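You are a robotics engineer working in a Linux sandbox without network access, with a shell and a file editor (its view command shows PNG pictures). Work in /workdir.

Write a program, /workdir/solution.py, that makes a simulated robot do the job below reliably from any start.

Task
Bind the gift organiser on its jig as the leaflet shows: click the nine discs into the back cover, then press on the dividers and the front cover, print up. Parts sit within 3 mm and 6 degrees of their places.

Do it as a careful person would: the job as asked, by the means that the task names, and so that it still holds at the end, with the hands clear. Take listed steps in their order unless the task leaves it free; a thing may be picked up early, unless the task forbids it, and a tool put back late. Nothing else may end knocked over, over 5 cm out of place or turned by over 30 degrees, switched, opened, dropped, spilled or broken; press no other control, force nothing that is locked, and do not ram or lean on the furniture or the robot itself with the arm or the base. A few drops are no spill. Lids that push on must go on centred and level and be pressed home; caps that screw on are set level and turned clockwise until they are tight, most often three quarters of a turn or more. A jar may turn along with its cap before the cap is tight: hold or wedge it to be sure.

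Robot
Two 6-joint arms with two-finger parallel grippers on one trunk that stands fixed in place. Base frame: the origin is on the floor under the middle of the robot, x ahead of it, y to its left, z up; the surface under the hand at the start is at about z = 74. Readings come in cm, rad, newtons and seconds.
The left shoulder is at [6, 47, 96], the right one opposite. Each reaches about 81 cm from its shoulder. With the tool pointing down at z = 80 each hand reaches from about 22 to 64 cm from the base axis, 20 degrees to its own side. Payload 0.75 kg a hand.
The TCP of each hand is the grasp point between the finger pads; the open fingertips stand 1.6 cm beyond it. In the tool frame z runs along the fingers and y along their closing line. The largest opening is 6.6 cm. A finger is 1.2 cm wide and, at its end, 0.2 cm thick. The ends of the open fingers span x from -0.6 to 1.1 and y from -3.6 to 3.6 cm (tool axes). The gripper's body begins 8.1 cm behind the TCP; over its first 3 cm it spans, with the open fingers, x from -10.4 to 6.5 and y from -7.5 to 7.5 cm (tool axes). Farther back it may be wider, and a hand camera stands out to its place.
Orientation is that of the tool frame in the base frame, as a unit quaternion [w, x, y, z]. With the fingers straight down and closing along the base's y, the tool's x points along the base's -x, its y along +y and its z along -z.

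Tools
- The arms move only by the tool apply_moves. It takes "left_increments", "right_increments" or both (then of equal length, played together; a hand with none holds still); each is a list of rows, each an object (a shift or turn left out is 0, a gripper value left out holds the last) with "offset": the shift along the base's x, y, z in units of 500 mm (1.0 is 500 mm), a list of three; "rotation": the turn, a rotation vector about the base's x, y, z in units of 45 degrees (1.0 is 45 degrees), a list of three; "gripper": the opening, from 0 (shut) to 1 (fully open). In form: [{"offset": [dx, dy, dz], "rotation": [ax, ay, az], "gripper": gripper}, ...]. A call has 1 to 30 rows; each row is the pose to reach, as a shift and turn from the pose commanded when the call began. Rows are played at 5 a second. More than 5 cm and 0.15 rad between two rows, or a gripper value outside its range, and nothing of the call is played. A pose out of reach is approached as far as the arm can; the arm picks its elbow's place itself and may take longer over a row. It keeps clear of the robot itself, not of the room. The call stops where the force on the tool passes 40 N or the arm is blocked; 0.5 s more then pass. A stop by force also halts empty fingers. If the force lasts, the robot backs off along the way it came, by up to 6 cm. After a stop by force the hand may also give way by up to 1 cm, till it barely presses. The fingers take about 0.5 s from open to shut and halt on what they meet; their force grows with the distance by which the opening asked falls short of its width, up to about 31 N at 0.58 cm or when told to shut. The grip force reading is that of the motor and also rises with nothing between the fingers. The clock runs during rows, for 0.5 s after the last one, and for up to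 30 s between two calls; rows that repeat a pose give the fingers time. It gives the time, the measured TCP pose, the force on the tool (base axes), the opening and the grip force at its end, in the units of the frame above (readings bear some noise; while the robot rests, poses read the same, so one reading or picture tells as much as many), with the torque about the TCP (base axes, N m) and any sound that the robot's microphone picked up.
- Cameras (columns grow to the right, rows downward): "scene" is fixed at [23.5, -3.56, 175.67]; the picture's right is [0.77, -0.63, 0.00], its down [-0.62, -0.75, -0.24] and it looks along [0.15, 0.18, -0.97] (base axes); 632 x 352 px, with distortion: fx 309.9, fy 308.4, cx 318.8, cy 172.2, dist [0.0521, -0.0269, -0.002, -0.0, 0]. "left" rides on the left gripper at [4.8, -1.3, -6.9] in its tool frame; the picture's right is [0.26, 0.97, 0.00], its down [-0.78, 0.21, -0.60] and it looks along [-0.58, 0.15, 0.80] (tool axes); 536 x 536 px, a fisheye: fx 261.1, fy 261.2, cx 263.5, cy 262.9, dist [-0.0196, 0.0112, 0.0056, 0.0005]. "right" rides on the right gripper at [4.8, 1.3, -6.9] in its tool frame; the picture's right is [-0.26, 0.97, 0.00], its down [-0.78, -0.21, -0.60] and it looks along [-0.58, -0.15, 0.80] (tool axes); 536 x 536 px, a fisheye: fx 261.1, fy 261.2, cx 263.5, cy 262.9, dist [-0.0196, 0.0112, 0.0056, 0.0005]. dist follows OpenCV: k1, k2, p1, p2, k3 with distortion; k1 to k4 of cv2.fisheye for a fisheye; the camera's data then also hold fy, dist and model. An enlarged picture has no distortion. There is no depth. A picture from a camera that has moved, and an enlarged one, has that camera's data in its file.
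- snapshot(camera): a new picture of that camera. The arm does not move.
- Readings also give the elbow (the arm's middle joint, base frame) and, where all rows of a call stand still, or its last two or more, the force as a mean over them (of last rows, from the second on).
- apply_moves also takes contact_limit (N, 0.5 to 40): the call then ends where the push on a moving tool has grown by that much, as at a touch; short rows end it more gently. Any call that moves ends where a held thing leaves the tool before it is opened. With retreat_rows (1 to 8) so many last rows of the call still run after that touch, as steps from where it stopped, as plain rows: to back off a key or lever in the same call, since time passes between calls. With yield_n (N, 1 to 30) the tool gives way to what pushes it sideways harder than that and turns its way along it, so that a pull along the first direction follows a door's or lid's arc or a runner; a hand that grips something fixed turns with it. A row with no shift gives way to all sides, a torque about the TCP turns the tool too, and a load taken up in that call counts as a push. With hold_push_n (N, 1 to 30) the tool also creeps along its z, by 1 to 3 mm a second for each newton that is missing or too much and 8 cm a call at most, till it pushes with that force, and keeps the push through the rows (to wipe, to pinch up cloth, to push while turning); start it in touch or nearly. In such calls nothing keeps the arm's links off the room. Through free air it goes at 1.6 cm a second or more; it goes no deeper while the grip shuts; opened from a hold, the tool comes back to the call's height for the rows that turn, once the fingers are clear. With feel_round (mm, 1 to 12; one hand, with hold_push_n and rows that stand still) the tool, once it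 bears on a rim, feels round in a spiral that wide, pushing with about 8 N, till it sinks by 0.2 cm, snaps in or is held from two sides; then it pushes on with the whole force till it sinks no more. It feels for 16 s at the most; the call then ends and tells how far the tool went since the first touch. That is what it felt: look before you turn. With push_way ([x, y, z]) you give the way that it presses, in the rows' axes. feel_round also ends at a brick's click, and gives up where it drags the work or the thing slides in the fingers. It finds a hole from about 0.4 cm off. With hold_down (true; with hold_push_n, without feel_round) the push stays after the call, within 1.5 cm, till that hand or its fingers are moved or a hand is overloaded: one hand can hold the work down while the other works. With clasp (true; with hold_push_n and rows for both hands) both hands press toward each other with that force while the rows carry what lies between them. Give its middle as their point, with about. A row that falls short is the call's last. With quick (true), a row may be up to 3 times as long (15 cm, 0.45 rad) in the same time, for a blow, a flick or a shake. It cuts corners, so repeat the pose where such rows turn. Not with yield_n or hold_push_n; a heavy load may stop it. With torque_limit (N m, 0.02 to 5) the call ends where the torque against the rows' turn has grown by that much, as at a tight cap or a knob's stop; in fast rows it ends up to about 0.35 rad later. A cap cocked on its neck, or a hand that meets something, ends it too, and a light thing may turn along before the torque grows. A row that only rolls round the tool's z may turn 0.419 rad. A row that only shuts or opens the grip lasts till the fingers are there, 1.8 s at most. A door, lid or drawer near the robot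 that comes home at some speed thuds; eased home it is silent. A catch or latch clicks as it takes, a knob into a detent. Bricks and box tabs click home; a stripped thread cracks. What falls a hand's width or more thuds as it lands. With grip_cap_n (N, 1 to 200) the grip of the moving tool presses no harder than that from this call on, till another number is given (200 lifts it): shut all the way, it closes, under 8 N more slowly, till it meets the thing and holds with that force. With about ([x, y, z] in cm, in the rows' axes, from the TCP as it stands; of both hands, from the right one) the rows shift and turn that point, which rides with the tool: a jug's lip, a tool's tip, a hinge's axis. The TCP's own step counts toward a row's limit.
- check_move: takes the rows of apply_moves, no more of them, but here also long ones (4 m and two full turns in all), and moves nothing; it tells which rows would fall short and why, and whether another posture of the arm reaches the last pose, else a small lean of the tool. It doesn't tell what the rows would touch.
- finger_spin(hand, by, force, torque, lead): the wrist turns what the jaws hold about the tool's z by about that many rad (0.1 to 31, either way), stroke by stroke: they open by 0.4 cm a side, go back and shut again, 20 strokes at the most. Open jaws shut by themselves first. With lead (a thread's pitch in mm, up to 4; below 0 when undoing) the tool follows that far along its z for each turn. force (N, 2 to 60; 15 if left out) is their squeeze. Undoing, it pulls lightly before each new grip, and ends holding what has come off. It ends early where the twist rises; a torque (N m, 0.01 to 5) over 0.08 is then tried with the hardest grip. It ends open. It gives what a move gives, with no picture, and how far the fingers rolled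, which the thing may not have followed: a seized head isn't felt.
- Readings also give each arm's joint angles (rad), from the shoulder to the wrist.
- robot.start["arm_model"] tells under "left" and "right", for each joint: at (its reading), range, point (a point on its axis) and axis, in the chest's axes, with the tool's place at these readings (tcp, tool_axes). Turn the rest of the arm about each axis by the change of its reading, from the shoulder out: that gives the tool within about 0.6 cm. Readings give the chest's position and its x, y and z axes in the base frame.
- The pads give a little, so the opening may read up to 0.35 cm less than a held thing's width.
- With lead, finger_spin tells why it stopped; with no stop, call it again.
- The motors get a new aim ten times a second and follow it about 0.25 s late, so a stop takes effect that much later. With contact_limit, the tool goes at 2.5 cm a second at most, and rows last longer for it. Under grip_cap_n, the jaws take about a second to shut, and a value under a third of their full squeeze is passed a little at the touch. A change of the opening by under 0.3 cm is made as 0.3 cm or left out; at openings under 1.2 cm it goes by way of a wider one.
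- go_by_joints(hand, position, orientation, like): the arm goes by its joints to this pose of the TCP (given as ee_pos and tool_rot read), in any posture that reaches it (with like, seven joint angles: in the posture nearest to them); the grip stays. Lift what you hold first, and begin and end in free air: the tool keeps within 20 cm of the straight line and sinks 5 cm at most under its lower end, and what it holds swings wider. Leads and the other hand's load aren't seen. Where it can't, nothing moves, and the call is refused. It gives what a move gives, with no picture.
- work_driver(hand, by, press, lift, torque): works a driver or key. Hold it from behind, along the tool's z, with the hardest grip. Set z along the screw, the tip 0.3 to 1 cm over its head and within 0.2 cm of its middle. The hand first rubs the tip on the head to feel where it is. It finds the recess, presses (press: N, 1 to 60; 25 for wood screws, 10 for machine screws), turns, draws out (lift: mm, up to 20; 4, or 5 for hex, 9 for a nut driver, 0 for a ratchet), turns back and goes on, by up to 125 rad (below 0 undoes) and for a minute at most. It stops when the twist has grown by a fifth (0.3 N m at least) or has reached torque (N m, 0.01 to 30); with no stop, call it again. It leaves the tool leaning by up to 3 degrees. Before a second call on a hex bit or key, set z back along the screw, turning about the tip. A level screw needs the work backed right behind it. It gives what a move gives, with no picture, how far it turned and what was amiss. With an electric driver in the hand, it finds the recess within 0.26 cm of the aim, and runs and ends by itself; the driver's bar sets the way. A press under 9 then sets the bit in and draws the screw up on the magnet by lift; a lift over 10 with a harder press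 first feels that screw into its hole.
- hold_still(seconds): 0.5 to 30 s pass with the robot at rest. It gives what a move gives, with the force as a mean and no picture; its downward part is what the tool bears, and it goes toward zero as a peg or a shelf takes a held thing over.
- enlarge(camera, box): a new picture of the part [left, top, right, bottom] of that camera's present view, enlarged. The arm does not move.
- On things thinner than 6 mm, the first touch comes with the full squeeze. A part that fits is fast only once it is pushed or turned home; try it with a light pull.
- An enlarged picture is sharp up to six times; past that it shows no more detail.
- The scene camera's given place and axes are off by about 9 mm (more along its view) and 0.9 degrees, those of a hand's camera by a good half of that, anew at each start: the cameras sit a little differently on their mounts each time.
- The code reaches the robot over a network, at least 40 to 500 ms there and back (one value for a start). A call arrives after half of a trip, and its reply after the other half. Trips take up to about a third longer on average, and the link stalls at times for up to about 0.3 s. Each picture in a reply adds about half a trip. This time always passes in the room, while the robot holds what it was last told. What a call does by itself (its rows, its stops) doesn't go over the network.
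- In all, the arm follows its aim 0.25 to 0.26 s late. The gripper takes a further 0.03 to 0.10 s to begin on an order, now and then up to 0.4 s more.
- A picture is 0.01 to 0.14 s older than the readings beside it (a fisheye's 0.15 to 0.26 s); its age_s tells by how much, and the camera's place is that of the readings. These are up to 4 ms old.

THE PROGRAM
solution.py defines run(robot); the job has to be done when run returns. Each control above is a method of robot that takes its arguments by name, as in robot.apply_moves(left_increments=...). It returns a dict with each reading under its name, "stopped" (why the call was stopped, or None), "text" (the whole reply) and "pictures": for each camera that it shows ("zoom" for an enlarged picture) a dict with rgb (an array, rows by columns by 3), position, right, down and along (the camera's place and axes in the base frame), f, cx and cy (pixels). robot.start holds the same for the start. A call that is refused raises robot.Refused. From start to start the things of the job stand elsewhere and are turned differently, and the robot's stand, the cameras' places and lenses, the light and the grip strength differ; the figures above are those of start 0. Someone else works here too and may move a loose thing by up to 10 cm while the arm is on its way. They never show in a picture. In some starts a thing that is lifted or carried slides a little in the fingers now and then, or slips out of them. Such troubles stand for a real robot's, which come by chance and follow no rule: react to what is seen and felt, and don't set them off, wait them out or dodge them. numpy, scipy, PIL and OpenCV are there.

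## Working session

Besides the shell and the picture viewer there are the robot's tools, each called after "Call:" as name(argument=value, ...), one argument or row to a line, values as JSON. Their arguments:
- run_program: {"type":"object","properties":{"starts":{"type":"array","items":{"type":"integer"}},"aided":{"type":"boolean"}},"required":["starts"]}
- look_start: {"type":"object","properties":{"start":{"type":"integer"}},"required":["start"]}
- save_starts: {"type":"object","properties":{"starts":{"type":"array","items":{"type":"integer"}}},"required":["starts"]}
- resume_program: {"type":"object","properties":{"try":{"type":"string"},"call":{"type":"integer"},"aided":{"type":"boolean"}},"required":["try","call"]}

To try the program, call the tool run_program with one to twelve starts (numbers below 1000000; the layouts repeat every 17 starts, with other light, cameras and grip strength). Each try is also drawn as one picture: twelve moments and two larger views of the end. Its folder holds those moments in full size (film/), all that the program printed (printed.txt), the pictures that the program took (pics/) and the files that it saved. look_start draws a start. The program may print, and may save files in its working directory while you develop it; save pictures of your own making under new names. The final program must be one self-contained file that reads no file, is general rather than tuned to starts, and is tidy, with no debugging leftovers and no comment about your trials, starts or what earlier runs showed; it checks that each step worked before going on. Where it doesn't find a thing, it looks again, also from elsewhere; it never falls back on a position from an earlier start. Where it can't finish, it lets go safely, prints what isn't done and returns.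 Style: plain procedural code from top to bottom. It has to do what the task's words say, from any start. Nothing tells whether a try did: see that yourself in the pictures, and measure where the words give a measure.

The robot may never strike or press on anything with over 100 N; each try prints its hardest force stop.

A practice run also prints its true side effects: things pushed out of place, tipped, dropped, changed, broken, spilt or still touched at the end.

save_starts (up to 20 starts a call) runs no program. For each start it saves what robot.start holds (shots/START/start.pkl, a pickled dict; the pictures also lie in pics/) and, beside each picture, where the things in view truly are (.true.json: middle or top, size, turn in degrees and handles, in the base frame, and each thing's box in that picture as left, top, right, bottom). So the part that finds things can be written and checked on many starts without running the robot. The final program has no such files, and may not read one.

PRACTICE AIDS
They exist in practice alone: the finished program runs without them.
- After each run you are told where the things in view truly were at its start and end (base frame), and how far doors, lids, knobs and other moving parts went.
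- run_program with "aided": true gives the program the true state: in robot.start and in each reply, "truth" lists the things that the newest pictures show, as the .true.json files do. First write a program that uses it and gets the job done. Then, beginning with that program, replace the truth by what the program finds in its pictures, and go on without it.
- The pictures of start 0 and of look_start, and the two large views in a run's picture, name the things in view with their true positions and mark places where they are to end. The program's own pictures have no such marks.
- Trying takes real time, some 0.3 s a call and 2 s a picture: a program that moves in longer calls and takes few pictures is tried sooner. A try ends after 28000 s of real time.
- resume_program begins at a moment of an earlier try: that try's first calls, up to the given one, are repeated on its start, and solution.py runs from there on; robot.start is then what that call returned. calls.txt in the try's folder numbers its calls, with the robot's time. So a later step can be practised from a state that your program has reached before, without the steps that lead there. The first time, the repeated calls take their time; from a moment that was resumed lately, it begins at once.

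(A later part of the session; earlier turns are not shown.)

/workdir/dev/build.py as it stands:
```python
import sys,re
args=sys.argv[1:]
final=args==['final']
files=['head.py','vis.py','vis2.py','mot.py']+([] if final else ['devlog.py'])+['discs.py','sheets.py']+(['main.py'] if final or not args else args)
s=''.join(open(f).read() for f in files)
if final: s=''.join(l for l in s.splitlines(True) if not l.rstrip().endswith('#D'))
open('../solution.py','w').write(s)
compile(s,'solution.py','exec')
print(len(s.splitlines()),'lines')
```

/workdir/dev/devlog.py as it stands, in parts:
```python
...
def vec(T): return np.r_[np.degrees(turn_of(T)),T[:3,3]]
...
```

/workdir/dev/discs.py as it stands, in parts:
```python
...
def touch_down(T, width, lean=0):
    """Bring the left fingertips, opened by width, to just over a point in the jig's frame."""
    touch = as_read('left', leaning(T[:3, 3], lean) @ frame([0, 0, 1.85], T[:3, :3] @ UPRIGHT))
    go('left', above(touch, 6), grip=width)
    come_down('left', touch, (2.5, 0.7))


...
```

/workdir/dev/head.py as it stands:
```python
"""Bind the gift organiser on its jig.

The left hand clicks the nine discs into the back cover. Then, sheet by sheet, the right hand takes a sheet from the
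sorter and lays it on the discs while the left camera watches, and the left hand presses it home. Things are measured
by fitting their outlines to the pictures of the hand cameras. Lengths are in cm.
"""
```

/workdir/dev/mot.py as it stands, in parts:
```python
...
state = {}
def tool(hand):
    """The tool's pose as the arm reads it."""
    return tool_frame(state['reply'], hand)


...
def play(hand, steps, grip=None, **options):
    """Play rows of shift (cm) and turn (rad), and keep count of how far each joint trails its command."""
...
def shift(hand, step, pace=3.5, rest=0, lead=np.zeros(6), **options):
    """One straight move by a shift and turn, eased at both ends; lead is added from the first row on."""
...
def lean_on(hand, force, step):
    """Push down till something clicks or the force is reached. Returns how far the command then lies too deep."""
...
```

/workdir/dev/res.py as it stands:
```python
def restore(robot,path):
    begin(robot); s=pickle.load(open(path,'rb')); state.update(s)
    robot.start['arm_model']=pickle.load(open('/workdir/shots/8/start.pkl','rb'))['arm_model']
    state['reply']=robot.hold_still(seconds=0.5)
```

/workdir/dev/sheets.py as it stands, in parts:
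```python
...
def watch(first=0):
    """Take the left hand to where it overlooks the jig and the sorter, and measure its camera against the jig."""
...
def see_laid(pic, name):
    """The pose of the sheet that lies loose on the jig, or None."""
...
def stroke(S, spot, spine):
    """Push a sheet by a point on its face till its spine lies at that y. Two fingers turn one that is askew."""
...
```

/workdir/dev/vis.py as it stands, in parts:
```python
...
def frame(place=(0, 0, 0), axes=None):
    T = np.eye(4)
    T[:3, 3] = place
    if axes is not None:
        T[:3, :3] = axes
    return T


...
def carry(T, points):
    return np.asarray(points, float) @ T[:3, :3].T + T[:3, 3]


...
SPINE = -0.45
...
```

Call:
resume_program(
  try="032_start178",
  call=554,
)

```text
start 178: the program ran to its end; ended at 884 s after 76 calls; force stops 0; side effects: none; picture: runs/039_start178/film.png
truly, at the start (base frame, cm): gold binding disc middle [31.9, 38.4, 76.3], turned -85.0 degrees; gold binding disc middle [32.3, 33.2, 76.3], turned -85.0 degrees; gold binding disc middle [32.7, 28.0, 76.3], turned -85.0 degrees; gold binding disc middle [38.8, 39.0, 76.3], turned -85.0 degrees; gold binding disc middle [39.3, 33.8, 76.3], turned -85.0 degrees; gold binding disc middle [39.7, 28.6, 76.3], turned -85.0 degrees; gold binding disc middle [45.8, 39.5, 76.3], turned -85.0 degrees; gold binding disc middle [46.2, 34.4, 76.3], turned -85.0 degrees; gold binding disc middle [46.7, 29.2, 76.3], turned -85.0 degrees; green budget divider middle [39.4, -19.9, 84.7], turned 90.0 degrees; yellow gifts divider middle [39.4, -10.9, 84.7], turned 90.0 degrees; pink cards divider middle [39.4, -22.9, 84.7], turned 90.0 degrees; purple party divider middle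 [39.4, -13.9, 84.7], turned 90.0 degrees; blue menu divider middle [39.4, -16.9, 84.7], turned 90.0 degrees; floral front cover middle [39.4, -26.0, 84.7], turned -90.0 degrees; red check back cover middle [39.4, 7.8, 76.7], turned -90.0 degrees
truly, at the end (base frame, cm): gold binding disc middle [44.5, 17.8, 77.2], turned -90.0 degrees; gold binding disc middle [36.9, 17.8, 77.2], turned -90.0 degrees; gold binding disc middle [29.3, 17.8, 77.2], turned -90.0 degrees; gold binding disc middle [47.1, 17.8, 77.2], turned -90.0 degrees; gold binding disc middle [39.4, 17.8, 77.2], turned -90.0 degrees; gold binding disc middle [31.8, 17.8, 77.2], turned -90.0 degrees; gold binding disc middle [49.6, 17.8, 77.2], turned -91.0 degrees; gold binding disc middle [42.0, 17.8, 77.2], turned -89.0 degrees; gold binding disc middle [34.4, 17.8, 77.2], turned -90.0 degrees; green budget divider middle [39.4, 7.8, 76.8], turned -90.0 degrees; yellow gifts divider middle [39.4, 7.8, 77.0], turned -90.0 degrees; pink cards divider middle [39.4, 7.8, 77.2], turned -90.0 degrees; purple party divider middle [39.5, 7.8, 77.4], turned -90.0 degrees; blue menu divider middle [39.5, 7.8, 77.5], turned -90.0 degrees; floral front cover middle [39.4, 6.7, 78.1], turned -90.0 degrees; red check back cover middle [39.4, 7.8, 76.7], turned -90.0 degrees
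[-0.93 -0.78  1.13 -0.11 -2.27  1.05]
(0, -16.5, 0) -0.15000000000000002 [-2.62 -0.15  0.31 -0.13 -1.59  1.08] [-1.65 -1.54] [ 1.12 -0.56 -0.17]
(-10, -17, 0) -0.15000000000000002 [-2.63 -0.05  0.3  -0.11 -1.59  1.07] [-1.65 -1.54] [ 1.12 -0.53 -0.15]
(-10, -17, 0) -0.15000000000000002 [-2.51 -0.16  0.24 -0.11 -1.58  1.12] [-1.62 -1.54] [ 1.11 -0.53 -0.15]
(-8, -18, 0) -0.15000000000000002 [-2.58 -0.19  0.29 -0.14 -1.6   1.09] [-1.65 -1.55] [ 1.13 -0.52 -0.15]
(-11, -18.3, 0) -0.15000000000000002 [-2.61 -0.14  0.26 -0.12 -1.59  1.09] [-1.64 -1.55] [ 1.14 -0.52 -0.15]
(-10, -14, 0) -0.15000000000000002 [-2.61 -0.06  0.26 -0.11 -1.59  1.08] [-1.64 -1.55] [ 1.13 -0.5  -0.15]
```

```bash
cd /workdir/dev
cat > e26.py <<'EOF'

def st(S,spot,spine):
    stroke(S,spot,spine)
    S=see_laid(watch(),'floral'); print(spot,spine,vec(S),vec(state['watched'])[3:])
    return S

def flick(S,spot,length,force):
    way = (carry(frame([0, SPINE, 0]), spot) - carry(S, spot)) * [1, 1, 0]
    touch_down(S @ frame(spot), 0, 12)
    lean_on('left', force, 0.25)
    p0=tool('left')[:3,3]
    play('left', [np.r_[way / np.linalg.norm(way)*length, 0, 0, 0]] * 2,quick=True)
    p1=tool('left')[:3,3]
    shift('left', [0, -1, 7], pace=1.0)
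    S=see_laid(watch(),'floral'); print('FLICK',spot,length,force,p1-p0,vec(S),vec(state['watched'])[3:])
    return S

def run(robot):
    restore(robot,'/workdir/runs/032_start178/state14.pkl')
    state['slots']={}
    S=see_laid(watch(),'floral'); print(vec(S))
    for back,a in ((-3.2,((0,-17,0),8,6)),(-3.6,((0,-17,0),8,6)),(-3.6,((0,-17.5,0),10,6)),(-3.2,((0,-17,0),6,6)),(-4,((0,-17,0),8,6))):
        S=st(S,(0,-12,0),back)
        S=flick(S,*a)
EOF
python3 build.py res.py e26.py
```

```text
1365 lines
```

Call:
resume_program(
  try="032_start178",
  call=554,
)

```text
start 178: the program ran to its end; ended at 944 s after 116 calls; force stops 0; side effects: none; picture: runs/040_start178/film.png
truly, at the start (base frame, cm): gold binding disc middle [31.9, 38.4, 76.3], turned -85.0 degrees; gold binding disc middle [32.3, 33.2, 76.3], turned -85.0 degrees; gold binding disc middle [32.7, 28.0, 76.3], turned -85.0 degrees; gold binding disc middle [38.8, 39.0, 76.3], turned -85.0 degrees; gold binding disc middle [39.3, 33.8, 76.3], turned -85.0 degrees; gold binding disc middle [39.7, 28.6, 76.3], turned -85.0 degrees; gold binding disc middle [45.8, 39.5, 76.3], turned -85.0 degrees; gold binding disc middle [46.2, 34.4, 76.3], turned -85.0 degrees; gold binding disc middle [46.7, 29.2, 76.3], turned -85.0 degrees; green budget divider middle [39.4, -19.9, 84.7], turned 90.0 degrees; yellow gifts divider middle [39.4, -10.9, 84.7], turned 90.0 degrees; pink cards divider middle [39.4, -22.9, 84.7], turned 90.0 degrees; purple party divider middle [39.4, -13.9, 84.7], turned 90.0 degrees; blue menu divider middle [39.4, -16.9, 84.7], turned 90.0 degrees; floral front cover middle [39.4, -26.0, 84.7], turned -90.0 degrees; red check back cover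 middle [39.4, 7.8, 76.7], turned -90.0 degrees
truly, at the end (base frame, cm): gold binding disc middle [44.6, 17.7, 77.2], turned -89.0 degrees; gold binding disc middle [37.0, 17.7, 77.2], turned -90.0 degrees; gold binding disc middle [29.4, 17.7, 77.2], turned -89.0 degrees; gold binding disc middle [47.2, 17.8, 77.2], turned -90.0 degrees; gold binding disc middle [39.6, 17.7, 77.2], turned -89.0 degrees; gold binding disc middle [31.9, 17.7, 77.2], turned -89.0 degrees; gold binding disc middle [49.7, 17.8, 77.2], turned -90.0 degrees; gold binding disc middle [42.1, 17.7, 77.2], turned -89.0 degrees; gold binding disc middle [34.5, 17.7, 77.2], turned -89.0 degrees; green budget divider middle [39.6, 7.7, 76.8], turned -90.0 degrees; yellow gifts divider middle [39.6, 7.7, 77.0], turned -90.0 degrees; pink cards divider middle [39.6, 7.7, 77.2], turned -90.0 degrees; purple party divider middle [39.7, 7.7, 77.4], turned -89.0 degrees; blue menu divider middle [39.7, 7.7, 77.5], turned -89.0 degrees; floral front cover middle [39.7, 7.8, 77.8], turned -89.0 degrees; red check back cover middle [39.6, 7.7, 76.7], turned -90.0 degrees
[-0.93 -0.78  1.13 -0.11 -2.27  1.05]
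(0, -12, 0) -3.2 [ 0.45 -0.52  0.72 -0.28 -2.91  0.87] [ 1.13 -0.55 -0.11]
FLICK (0, -17, 0) 8 6 [-0.74  6.98 -0.32] [-3.01  0.23 -0.11 -0.45 -1.48  1.04] [ 1.09 -0.5  -0.16]
(0, -12, 0) -3.6 [-2.5   0.03  0.33 -0.4  -2.95  1.02] [ 1.13 -0.51 -0.21]
FLICK (0, -17, 0) 8 6 [ 0.5   6.92 -0.31] [-2.68 -0.03  0.21 -0.56 -1.6   1.06] [ 1.11 -0.5  -0.15]
(0, -12, 0) -3.6 [-2.59  0.13  1.63 -0.53 -3.06  1.03] [ 1.14 -0.49 -0.21]
FLICK (0, -17.5, 0) 10 6 [ 0.06  9.61 -0.65] [-0.32  0.01  0.26 -0.01 -0.38  1.23] [ 1.14 -0.48 -0.13]
(0, -12, 0) -3.2 [-0.33  0.01 -0.49 -0.02 -0.41  1.23] [ 1.14 -0.47 -0.18]
FLICK (0, -17, 0) 6 6 [ 4.92 -1.96 -0.08] [-0.4  -0.   -0.42 -0.03 -0.36  1.23] [ 0.88 -0.28 -0.04]
(0, -12, 0) -4 [-0.31  0.01 -0.53  0.01 -0.4   1.23] [ 1.13 -0.48 -0.18]
FLICK (0, -17, 0) 8 6 [ 6.36 -2.22 -0.3 ] [-0.36  0.01  0.92  0.01 -0.4   1.23] [ 1.26 -0.57 -0.21]
```

```bash
cd /workdir/dev && cat sheets.py
```

```text
# ---------------------------------------------------------------- watching the sheets
# The left hand watches while the right one carries. Poses of sheets are kept in the jig's frame. The sorter's pose
# is that of a sheet in its first slot.

WATCHES = [frame([1.5, 3, 25], rz(-8) @ rx(-32) @ UPRIGHT), frame([-2, 1, 22], rx(-30) @ UPRIGHT),
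           frame([5, 1, 22], rz(-16) @ rx(-30) @ UPRIGHT)]
STANDING = rx(-90)
SORTER_FLOOR = -1.37
MIDDLE = (0, -9, 0)
CORNERS = [(-10, 0, 0), (10, 0, 0)]
TINTS = {'green': [(30, 51, 32)], 'yellow': [(186, 122, 34)], 'pink': [(115, 63, 53)], 'purple': [(69, 32, 34)],
         'blue': [(38, 47, 61)], 'floral': [(160, 115, 93), (110, 40, 27)]}


def watch(first=0):
    """Take the left hand to where it overlooks the jig and the sorter, and measure its camera against the jig."""
    for pose in WATCHES[first:] + WATCHES[:first]:
        go('left', as_read('left', state['jig'] @ pose), grip=6.6, rest=2)
        pic, C = look('left')
        C = C @ state['jig']
        model = np.vstack([jig_outline(eye_of(C), state['seated'], not state['bound']), jig_far_outline()])
        start, _ = search_pose(pic, C, model[::3], [4, 4, 4, 0.5, 0.5, 0.5], pose[:3, 3])
        fits = [fit_outline([(pic, C)], model, np.eye(4), [5, 5, 5, 0.5, 0.5, 0.5], [4, 3, 2, 2], pose[:3, 3], guess)
                for guess in (inv(C) @ start, state['watched'])]
        T, on = max(fits, key=lambda f: f[1].mean())
        P('watch', vec(frame(-pose[:3, 3]) @ T @ frame(pose[:3, 3])), on.mean())  #D
        save('watch', (pic, C @ T, model, on, C))  #D
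        if on.mean() > (0.38 if holds_sheet() else 0.55):
            state['watched'], pic['eye'] = T, C @ T
            return pic
    return None


def glance():
    """A further picture from the watching hand, with its camera from the jig."""
    pic, C = look('left')
    C = C @ state['jig'] @ state['watched']
    model = jig_outline(eye_of(C), state['seated'], False)
    T, _ = fit_outline([(pic, C)], model, np.eye(4), [0.15, 0.15, 0.15, 0.05, 0.05, 0.05], [3, 2], eye_of(C))
    P('glance', vec(T))  #D
    pic['eye'] = C @ T
    return pic


def fit_sheet(pic, name, guess, spread, pivot):
    """The pose of a sheet near guess in a picture of the watching hand, and the share of its outline that shows there.

    The cover's label and border show only where a flower touches them, so less is asked of it."""
    model, eye = face_outline(name), pic['eye']
    start, _ = search_pose(pic, eye @ guess, model[::3], spread, pivot)
    S, on = fit_outline([(pic, eye)], model, guess, 1.5 * np.array(spread), [3, 2, 2], pivot, inv(eye) @ start)
    P('sheet', name, vec(S), on.mean(), vec(frame(-np.array(pivot)) @ inv(guess) @ S @ frame(pivot)))  #D
    save('sheet', (pic, eye, S, name, on, guess, spread, pivot))  #D
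    return S, on.mean() / (0.76 if name == 'floral' else 1)


def sweep_sheet(pic, name, guesses, shifts):
    """The best of these guesses at a sheet's pose, each tried with all these shifts."""
    found = [best_shift(pic, pic['eye'] @ guess, face_outline(name, 0.8), shifts, 2.5) + (guess,) for guess in guesses]
    step, _, guess = max(found, key=lambda f: f[1])
    return guess @ frame(step)


def see_sheet(pic, name, guess, spread, pivot):
    """The pose of a sheet near guess, or None. Where it doesn't show clearly, the search widens."""
    S, shown = fit_sheet(pic, name, guess, spread, pivot)
    if shown < 0.74:
        turned = [guess @ frame(pivot, rz(a)) @ frame(-np.array(pivot)) for a in span(24, 2)]
        guess = sweep_sheet(pic, name, turned, lattice(span(4, 0.3), span(4, 0.3), [0]))
        S, shown = max((S, shown), fit_sheet(pic, name, guess, [3, 3, 1.5, 0.4, 0.4, 0.6], MIDDLE), key=lambda f: f[1])
    return S if shown > 0.63 else None


def in_slot(sorter, slot):
    return sorter @ frame([0, 0, -slot * SLOT_PITCH])


def upright(S):
    """The pose nearest to S of a sheet that stands in the sorter."""
    return frame(np.r_[carry(S, MIDDLE)[:2], SORTER_FLOOR], rz(np.degrees(np.arctan2(S[1, 0], S[0, 0]))) @ STANDING)


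def see_sorter(pic):
    """Measure the sorter by its foremost sheet: where it was last, else anywhere beside the jig."""
    slot = min(state['slots'], default=0)
    name = state['slots'].get(slot)
    spread, shown = [1, 2, 0.4, 0.5, 0.2, 0.5], 0
    if state['sorter'] is not None:
        S, shown = fit_sheet(pic, name, in_slot(state['sorter'], slot), spread, MIDDLE)
    if shown < 0.68:
        guesses = [frame([0, -42, SORTER_FLOOR], rz(yaw) @ STANDING) for yaw in span(36, 6)]
        T = sweep_sheet(pic, name, guesses, lattice(span(24, 0.4), [0], span(20, 0.5)))
        for _ in range(3):
            T, clear = fit_sheet(pic, name, upright(T), spread, MIDDLE)
        if clear > shown + 0.06:
            S, shown = T, clear
    if shown < 0.6:
        return False
    state['sorter'] = in_slot(upright(S), -slot)
    return True


def name_slots(pic):
    """Tell the sheets in the sorter apart by the colours of the strips and tabs that show over one another."""
    strip = lattice(span(10.5, 0.2), [-17.72], [0.35])
    corners = pixels(pic, carry(pic['eye'], np.vstack([carry(in_slot(state['sorter'], slot), strip) for slot in (0, 5)])))
    box = np.clip(np.r_[corners.min(0) - 15, corners.max(0) + 15], 0, pic['rgb'].shape[0] - 1)
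    zoom = state['robot'].enlarge(camera='left', box=[int(b) for b in box])['pictures']['zoom']
    eye = inv(camera_frame(zoom)) @ camera_frame(pic) @ pic['eye']

    def shades(slot, points):
        return np.log(colours(zoom, pixels(zoom, carry(eye @ in_slot(state['sorter'], slot), points)))[:, :3] + 8)

    tints = {name: np.log(np.array(TINTS[name]) + 8) for name in ORDER}
    light = np.mean([np.median(shades(k, strip), 0) - tints[name].mean(0) for k, name in enumerate(ORDER)], 0)
    likeness = np.zeros((6, 6))
    for slot, k in np.ndindex(6, 6):
        a, b, _ = min(fore_edge(ORDER[k]), key=lambda piece: piece[2])
        for points in (strip, lattice(np.linspace(a, b, 40), [-18.3, -18.7], [0.35])):
            apart = (shades(slot, points) - light)[:, None] - tints[ORDER[k]]
            likeness[slot, k] += np.exp(-(apart.var(2) / 0.1 ** 2 + apart.mean(2) ** 2 / 0.5 ** 2).min(1)).mean() / 2
    slots, names = linear_sum_assignment(-likeness)
    P('likeness\n', likeness)  #D
    save('names', (zoom, eye, state['sorter']))  #D
    if likeness[slots, names].mean() > 0.3:
        state['slots'] = {int(slot): ORDER[k] for slot, k in zip(slots, names)}
    return bool(state['slots'])


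def find_sorter():
    for first in range(len(WATCHES)):
        pic = watch(first)
        if pic and see_sorter(pic) and (state['slots'] or name_slots(pic)):
            return True
        state['sorter'] = None
    return False


# ---------------------------------------------------------------- taking a sheet

PEEKS = [frame([0, 4.5, -8]), frame([0, -4.5, -8]), frame([1, 6, -10])]
INCLINE = 58


def grip_on(name):
    """The tool on a sheet: by the corner nearest the robot, with the fingers pointing at the sheet's middle."""
    half, width = sheet_size(name)
    return frame([3.75 - half, 1.3 - width, 0], rz(-45) @ rx(90) @ DOWN)


def for_right(T):
    """A pose in the jig's frame, in the right arm's world."""
    return frame(state['offset']) @ state['jig'] @ T


def see_corner(slot):
    """Measure the sorter with the right camera. Returns the pose of the sheet in this slot, or None."""
    pic, C = look('right')
    guess, p = for_right(state['sorter']), tool('right')[:3, 3]
    pivot = carry(inv(guess), p)

    def model(slots):
        return np.vstack([rim_outline(state['slots'][k], k, eye_of(C @ guess), k == min(state['slots'])) for k in slots])

    near = [k for k in state['slots'] if abs(k - slot + 0.5) < 4]
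    spread = np.array([1.5, 1.5, 1.5, 0.5, 0.3, 0.5] if state['bound'] else [3, 3, 3, 0.8, 0.5, 0.8])
    start, _ = search_pose(pic, C @ guess, model(near)[::2], spread, pivot, 4000)
    T, on = fit_outline([(pic, C)], model(near), guess, spread, [4, 3, 2, 2], pivot, inv(C) @ start)
    S, own = fit_outline([(pic, C)], model([slot]), T, [1, 0.1, 0.1, 0.02, 0.02, 0.05], [8, 5, 3, 2], (0, 0, -slot * SLOT_PITCH))
    P('corner', vec(frame(-pivot) @ inv(guess) @ T @ frame(pivot)), on.mean(), 'lean', vec(inv(T) @ S)[0], own.mean())  #D
    save('corner', (pic, C, guess, T, S, model(near), model([slot]), dict(state['slots']), slot, pivot))  #D
    if own.mean() < 0.3:
        return None
    E = guess[:3, :3] @ T[:3, :3].T
    level = frame(p, E) @ frame(-p)
    state['skew']['right'] = E @ state['skew']['right']
    state['offset'] = state['offset'] + (level @ T)[:3, 3] - guess[:3, 3]
    return in_slot(level @ S, slot)


def holds_sheet():
    """Shut on nothing, the fingers meet, and their motor presses less."""
    return opening('right') < 0.5 and (opening('right') > 0.015 or state['reply']['right_gripper_force'] > state['idle'] + 6)


def sorter_stays():
    before = state['sorter']
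    return see_sorter(glance()) and np.abs(carry(before, CORNERS) - carry(state['sorter'], CORNERS)).max() < 1.5


def take_sheet(name, attempt):
    """Lift a sheet out of the sorter. Tells whether the hand then holds it."""
    slot = next(k for k, n in state['slots'].items() if n == name)
    grip = grip_on(name)
    peek = as_read('right', for_right(in_slot(state['sorter'], slot)) @ grip @ PEEKS[attempt % len(PEEKS)])
    go('right', above(peek, 3), grip=6.6)
    go('right', peek, rest=2)
    S = see_corner(slot) if sorter_stays() else None
    if S is None:
        go('right', above(peek, 10))
        return False
    goal = as_read('right', S @ grip)
    jaws = (3.0, 2.1, 1.5)[(slot - 1 in state['slots']) + (slot + 1 in state['slots'])]
    go('right', goal @ frame([0, 0, -7.5]), grip=jaws)
    for back in (5.5, 3, 1.2, 0):
        stage = goal @ frame([0, 0, -back])
        go('right', stage, rest=2, pace=1.0)
        if back > 5:
            trim('right', stage, (0.3, 0.12))
        P('stage', vec(inv(stage) @ tool('right')))  #D
        if push('right') > 14:
            break
    if push('right') <= 14 and sorter_stays():
        set_grip('right', 0)
    if not holds_sheet():
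        set_grip('right', jaws)
        go('right', goal @ frame([0, 0, -7.5]), pace=1.5)
        go('right', above(goal, 15))
        return False
    lifted = above(goal, 26 if slot > min(state['slots']) else 21.5)
    go('right', above(goal, 3), pace=1.0, rest=0)
    if holds_sheet():
        go('right', lifted, rest=0)
    P('lifted', vec(inv(lifted) @ tool('right')))  #D
    if not holds_sheet():
        go('right', lifted, grip=jaws)
        return False
    del state['slots'][slot]
    return True


# ---------------------------------------------------------------- laying a sheet on the discs

def stack():
    """The height of the top of what is bound."""
    return 0.12 + 0.2 * len(state['bound'])


def inclined(height):
    return frame([0, SPINE, height], rx(-INCLINE))


def see_held(name, guess, spread):
    """The pose of the sheet in the right hand, if need be from other viewpoints, or None."""
    for n in range(len(WATCHES)):
        pic = holds_sheet() and (watch(n) if n else glance())
        S = see_sheet(pic, name, guess, spread, grip_on(name)[:3, 3]) if pic else None
        if S is not None:
            return S
    return None


def steer(name, S, goal, pace=1.0):
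    """Move the held sheet from S to goal, and measure where it has got to."""
    before = tool('right')
    go('right', for_right(goal) @ inv(for_right(S)) @ before, rest=2, pace=pace)
    guess = inv(for_right(np.eye(4))) @ tool('right') @ inv(before) @ for_right(S)
    return see_held(name, guess, [1, 1, 1, 0.3, 0.3, 0.3])


def astray(S, goal):
    """How far the spine is off: along itself, and at its worse end across and in height."""
    return np.abs(carry(S, CORNERS) - carry(goal, CORNERS)).max(0)


def set_on_discs(name):
    """Carry the held sheet to the jig, and lower its spine between the discs. Returns its pose, or None."""
    grip = grip_on(name)
    hover = as_read('right', for_right(inclined(7)) @ grip)
    go('right', frame([hover[0, 3], state['jig'][1, 3] - 22, tool('right')[2, 3] - 1], hover[:3, :3]), rest=0)
    if holds_sheet():
        go('right', hover, rest=2)
    S = see_held(name, inclined(7), [4, 4, 4, 0.8, 0.8, 0.8])
    seat = max(0.9, stack() + 0.15)
    for _ in range(3):
        for height in (4.2, 3.2, 2.9, 2.8, 2.7, 2.7, 2.7):
            if S is None:
                return None
            if S[2, 3] < 3.5 and (astray(S, inclined(S[2, 3])) < (0.18, 0.35, 0.35)).all():
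                break
            S = steer(name, S, inclined(height))
        for height in (1.9, seat + 0.2, seat):
            if S is not None and S[2, 3] > seat + 0.35 and (height > 1.8 or push('right') < 10):
                S = steer(name, S, inclined(height), 0.4)
        if S is None or (S[2, 3] < seat + 0.6 and (astray(S, inclined(S[2, 3])) < (0.5, 0.7, 0.5)).all()):
            return S
        S = steer(name, S, inclined(4.5))
    return None


def let_down(name, S):
    """Open the fingers and let the sheet's free edge ride down the lower one, which keeps steep to clear the sorter.

    The finger slides toward the edge's middle as far as the tab lets it: a sheet borne at a corner slews off the discs.
    It bears the sheet as long as it can, since one that falls far skids away from them."""
    grip, start = grip_on(name), tool('right')
    width = sheet_size(name)[1] + (name == ORDER[0])
    slide = np.clip(tab_start(name) + 5.4, 0, 6.5)
    hinge = carry(S, [grip[0, 3], 0, 0])
    steep = np.degrees(np.arctan2(-S[2, 1], S[1, 1]))

    def slope(degrees):
        return rx(-degrees) @ [0, -1, 0]

    def jaws(u):
        return min(1.0 + 14 * u, 3.8)

    def pose(u):
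        lean = steep + (74 - steep) * u
        foot = hinge + u * (np.array([hinge[0], SPINE, stack() + 0.2]) - hinge)
        rests = foot + width * slope(steep + (13 - steep) * u) + [slide * min(u / 0.55, 1), 0, 0]
        on_finger = (width + grip[1, 3] + 1.7) * (1 - u ** 2)
        place = rests + (1.7 - on_finger) * slope(lean) + jaws(u) / 2 * (rx(-lean) @ [0, 0, 1])
        return frame(start[:3, 3] + place - carry(S, grip[:3, 3]), rx(steep - lean) @ start[:3, :3])

    set_grip('right', jaws(0))
    stages = np.linspace(0, 0.95, 20)[1:]
    play('right', [gap(start, pose(u)) for u in np.r_[stages, stages[-1], stages[-1]]], grip=[jaws(u) for u in stages])
    P('laid', vec(inv(pose(0.95)) @ tool('right')))  #D


def see_sloping(pic, name):
    """The pose of the sheet whose free edge still rests on the finger, or None."""
    spread = [4, 2, 3, 0.4, 0.7, 0.4]
    fits = [fit_sheet(pic, name, above(home(), 0.1) @ frame(axes=rx(-a)), spread, (0, 0, 0)) for a in (0, 12, 20)]
    S, shown = max(fits, key=lambda f: f[1])
    return S if shown > 0.7 and S[2, 1] < -0.12 else None


def slip_off(name):
    """Draw the finger from under the sheet's edge in short jerks. Returns the pose of the sheet, or None.

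    A sheet that clings to the pad and comes along is pushed back and raised a little, which loosens it."""
    for _ in range(7):
        pic = glance()
        S = see_sloping(pic, name)
        if S is None:
            return see_laid(pic, name)
        drawn = min(SPINE - S[1, 3], 1.2)
        P('sloping', vec(S))  #D
        if drawn > 0.15:
            set_grip('right', opening('right') - 2 * drawn)
            go('right', frame([0, 0.2, 0.7]) @ tool('right'), pace=0.4, rest=2)
        if opening('right') < 5.8:
            set_grip('right', opening('right') + 1.4)
        else:
            go('right', frame([0, -0.6, 0.3]) @ tool('right'), pace=0.7, rest=2)
    return None


def withdraw():
    """Take the right hand straight up and then back over the sorter."""
    T, jig = tool('right'), state['jig'][:3, 3]
    go('right', frame(np.r_[T[:2, 3], jig[2] + 29], T[:3, :3]), rest=0)
    go('right', frame(jig + [-10, -31, 33], T[:3, :3]), rest=0, grip=6.6)


# ---------------------------------------------------------------- pressing a sheet home

def home():
    return frame([0, SPINE, stack() + 0.1])


def see_laid(pic, name):
    """The pose of the sheet that lies loose on the jig, or None."""
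    S = see_sheet(pic, name, above(home(), 0.2), [3, 1, 2, 0.4, 0.4, 0.15], (0, 0, 0))
    if S is not None and (astray(S, home()) < (0.5, 0.5, 0.8)).all() and abs(S[2, 1]) < 0.07:
        S, _ = fit_outline([(pic, pic['eye'])], label_outline(name, 0.1), home(), [0.3, 0.1, 3, 0.5, 0.5, 0.03], [3, 2, 2], (0, 0, 0), S)
        P('flat', vec(S))  #D
    return S


def stroke(S, spot, spine):
    """Push a sheet by a point on its face till its spine lies at that y. Two fingers turn one that is askew."""
    yaw = np.arctan2(S[1, 0], S[0, 0])
    way = (carry(frame([0, spine, 0]), spot) - carry(S, spot)) * [1, 1, 0]
    snaps, level = state['snaps'], np.array([1, 1, 0, 0, 0, 1])
    touch_down(S @ frame(spot), 6.6 if abs(yaw) > 0.09 else 0, 12)
    lean_on('left', 6, 0.25)
    goal = frame(tool('left')[:3, 3] + way, turn([0, 0, -yaw]) @ tool('left')[:3, :3])
    ahead = np.zeros(6)
    for _ in range(4):
        before = tool('left')
        step = gap(before, goal) * level
        if step[:3] @ way < 0.15 * np.linalg.norm(way) or np.linalg.norm(ahead[:3]) > 2.0 or state['snaps'] > snaps:
            break
        shift('left', step, pace=0.15, rest=2, hold_push_n=3)
        ahead += step - gap(before, tool('left')) * level
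    shift('left', [0, 0, 7], pace=1.0, lead=-ahead)


def slide_sheet(S):
    """Stroke a sheet toward its place.

    A spine that has left the discs catches on the sheet below unless it gets a run-up, so it is first drawn back."""
    spine = carry(S, CORNERS)[:, 1]
    if abs(S[0, 3]) < 0.35 and spine.max() < 0.1 and spine.min() > -1.3:
        stroke(S, -10.5, SPINE + 0.3)
    elif abs(S[0, 3]) < 0.45 and spine.max() < -2.05 and S[1, 3] > -3.1 and np.ptp(spine) < 1.2:
        stroke(S, -16.5, SPINE + 0.3, brisk=True)
    else:
        stroke(S, -10.5, -2.6)


def press_on(name, S):
    """Square the laid sheet with the discs and press it home. Tells whether it clicked."""
    snaps, pressed = state['snaps'], False
    for attempt in range(18):
        if S is not None:
            pressed = not pressed and (astray(S, home())[:2] < 0.2 + 0.02 * attempt).all()
            if pressed:
                press_at(S @ frame([1.3, -2.75, 0]))
            else:
                slide_sheet(S)
            ptruth(name)  #D
            if state['snaps'] > snaps:
                return True
        pic = watch(attempt % len(WATCHES) if S is None else 0)
        S = pic and see_laid(pic, name)
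    return False


def bind_sheet(name):
    """Take a sheet from the sorter, lay it on the discs and press it home. Tells whether it is bound."""
    P('=====', name, state['reply']['clock'])  #D
    save_state()  #D
    if not any(find_sorter() and take_sheet(name, attempt) for attempt in range(5)):
        return False
    snaps = state['snaps']
    S = set_on_discs(name)
    ptruth(name)  #D
    if holds_sheet():
        if S is None:
            S = inclined(2.6)
            go('right', as_read('right', for_right(S) @ grip_on(name)), rest=2, pace=1.0)
        let_down(name, S)
        S = slip_off(name)
    withdraw()
    ptruth(name)  #D
    return state['snaps'] > snaps or press_on(name, S)
```

```bash
cd /workdir/dev && cat e26.py && cat main.py && cat head.py && cat build.py && cat res.py
```

```text
def st(S,spot,spine):
    stroke(S,spot,spine)
    S=see_laid(watch(),'floral'); print(spot,spine,vec(S),vec(state['watched'])[3:])
    return S

def flick(S,spot,length,force):
    way = (carry(frame([0, SPINE, 0]), spot) - carry(S, spot)) * [1, 1, 0]
    touch_down(S @ frame(spot), 0, 12)
    lean_on('left', force, 0.25)
    p0=tool('left')[:3,3]
    play('left', [np.r_[way / np.linalg.norm(way)*length, 0, 0, 0]] * 2,quick=True)
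    p1=tool('left')[:3,3]
    shift('left', [0, -1, 7], pace=1.0)
    S=see_laid(watch(),'floral'); print('FLICK',spot,length,force,p1-p0,vec(S),vec(state['watched'])[3:])
    return S

def run(robot):
    restore(robot,'/workdir/runs/032_start178/state14.pkl')
    state['slots']={}
    S=see_laid(watch(),'floral'); print(vec(S))
    for back,a in ((-3.2,((0,-17,0),8,6)),(-3.6,((0,-17,0),8,6)),(-3.6,((0,-17.5,0),10,6)),(-3.2,((0,-17,0),6,6)),(-4,((0,-17,0),8,6))):
        S=st(S,(0,-12,0),back)
        S=flick(S,*a)


# ---------------------------------------------------------------- the job

PARK = frame([32, -38, 110], DOWN)


def prepare():
    """Take the right hand out of the way, and learn its camera and how its fingers feel when empty."""
    go('right', frame(np.r_[tool('right')[:2, 3], PARK[2, 3] - 4], DOWN), grip=6.6)
    for place in ([0, 0, 0], [5, -8, -6], [0, 12, 0]):
        go('right', frame(place) @ PARK)
        if calibrate('right') > 0.8:
            break
    set_grip('right', 0)
    state['idle'] = state['reply']['right_gripper_force']
    set_grip('right', 6.6)


def work():
    """Do the job step by step. Returns what isn't done, or None."""
    prepare()
    if not find_jig():
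        return 'the jig was not found; nothing is bound'
    if not find_holder():
        return 'the disc holder was not found; nothing is bound'
    if not bind_discs():
        return 'only %d of the nine discs clicked in; no sheet is bound' % len(state['seated'])
    for name in ORDER:
        if not bind_sheet(name):
            return 'these sheets are not bound: ' + ', '.join(ORDER[len(state['bound']):])
        state['bound'].append(name)
    return None


def clear_hands():
    """Set down a disc that is still held, and lift the left hand clear of the work."""
    if holds_disc():
        go('left', above(tool('left'), 4))
        touch_down(frame([0, -8, 1.5]), 0)
        lean_on('left', 7, 0.3)
        set_grip('left', 2.2)
    T = tool('left')
    go('left', frame(np.r_[T[:2, 3], max(T[2, 3], 100)], T[:3, :3]))
    set_grip('left', 6.6)


def run(robot):
    begin(robot)
    try:
        undone = work()
    except robot.Refused as refusal:
        undone = 'a move was refused (%s) with %d discs and %d sheets bound' % (refusal, len(state['seated']), len(state['bound']))
    clear_hands()
    print('Not done: ' + undone if undone else 'Done: nine discs, five dividers and the front cover clicked home.')
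"""Bind the gift organiser on its jig.

The left hand clicks the nine discs into the back cover. Then, sheet by sheet, the right hand takes a sheet from the
sorter and lays it on the discs while the left camera watches, and the left hand presses it home. Things are measured
by fitting their outlines to the pictures of the hand cameras. Lengths are in cm.
"""
import sys,re
args=sys.argv[1:]
final=args==['final']
files=['head.py','vis.py','vis2.py','mot.py']+([] if final else ['devlog.py'])+['discs.py','sheets.py']+(['main.py'] if final or not args else args)
s=''.join(open(f).read() for f in files)
if final: s=''.join(l for l in s.splitlines(True) if not l.rstrip().endswith('#D'))
open('../solution.py','w').write(s)
compile(s,'solution.py','exec')
print(len(s.splitlines()),'lines')
def restore(robot,path):
    begin(robot); s=pickle.load(open(path,'rb')); state.update(s)
    robot.start['arm_model']=pickle.load(open('/workdir/shots/8/start.pkl','rb'))['arm_model']
    state['reply']=robot.hold_still(seconds=0.5)
```

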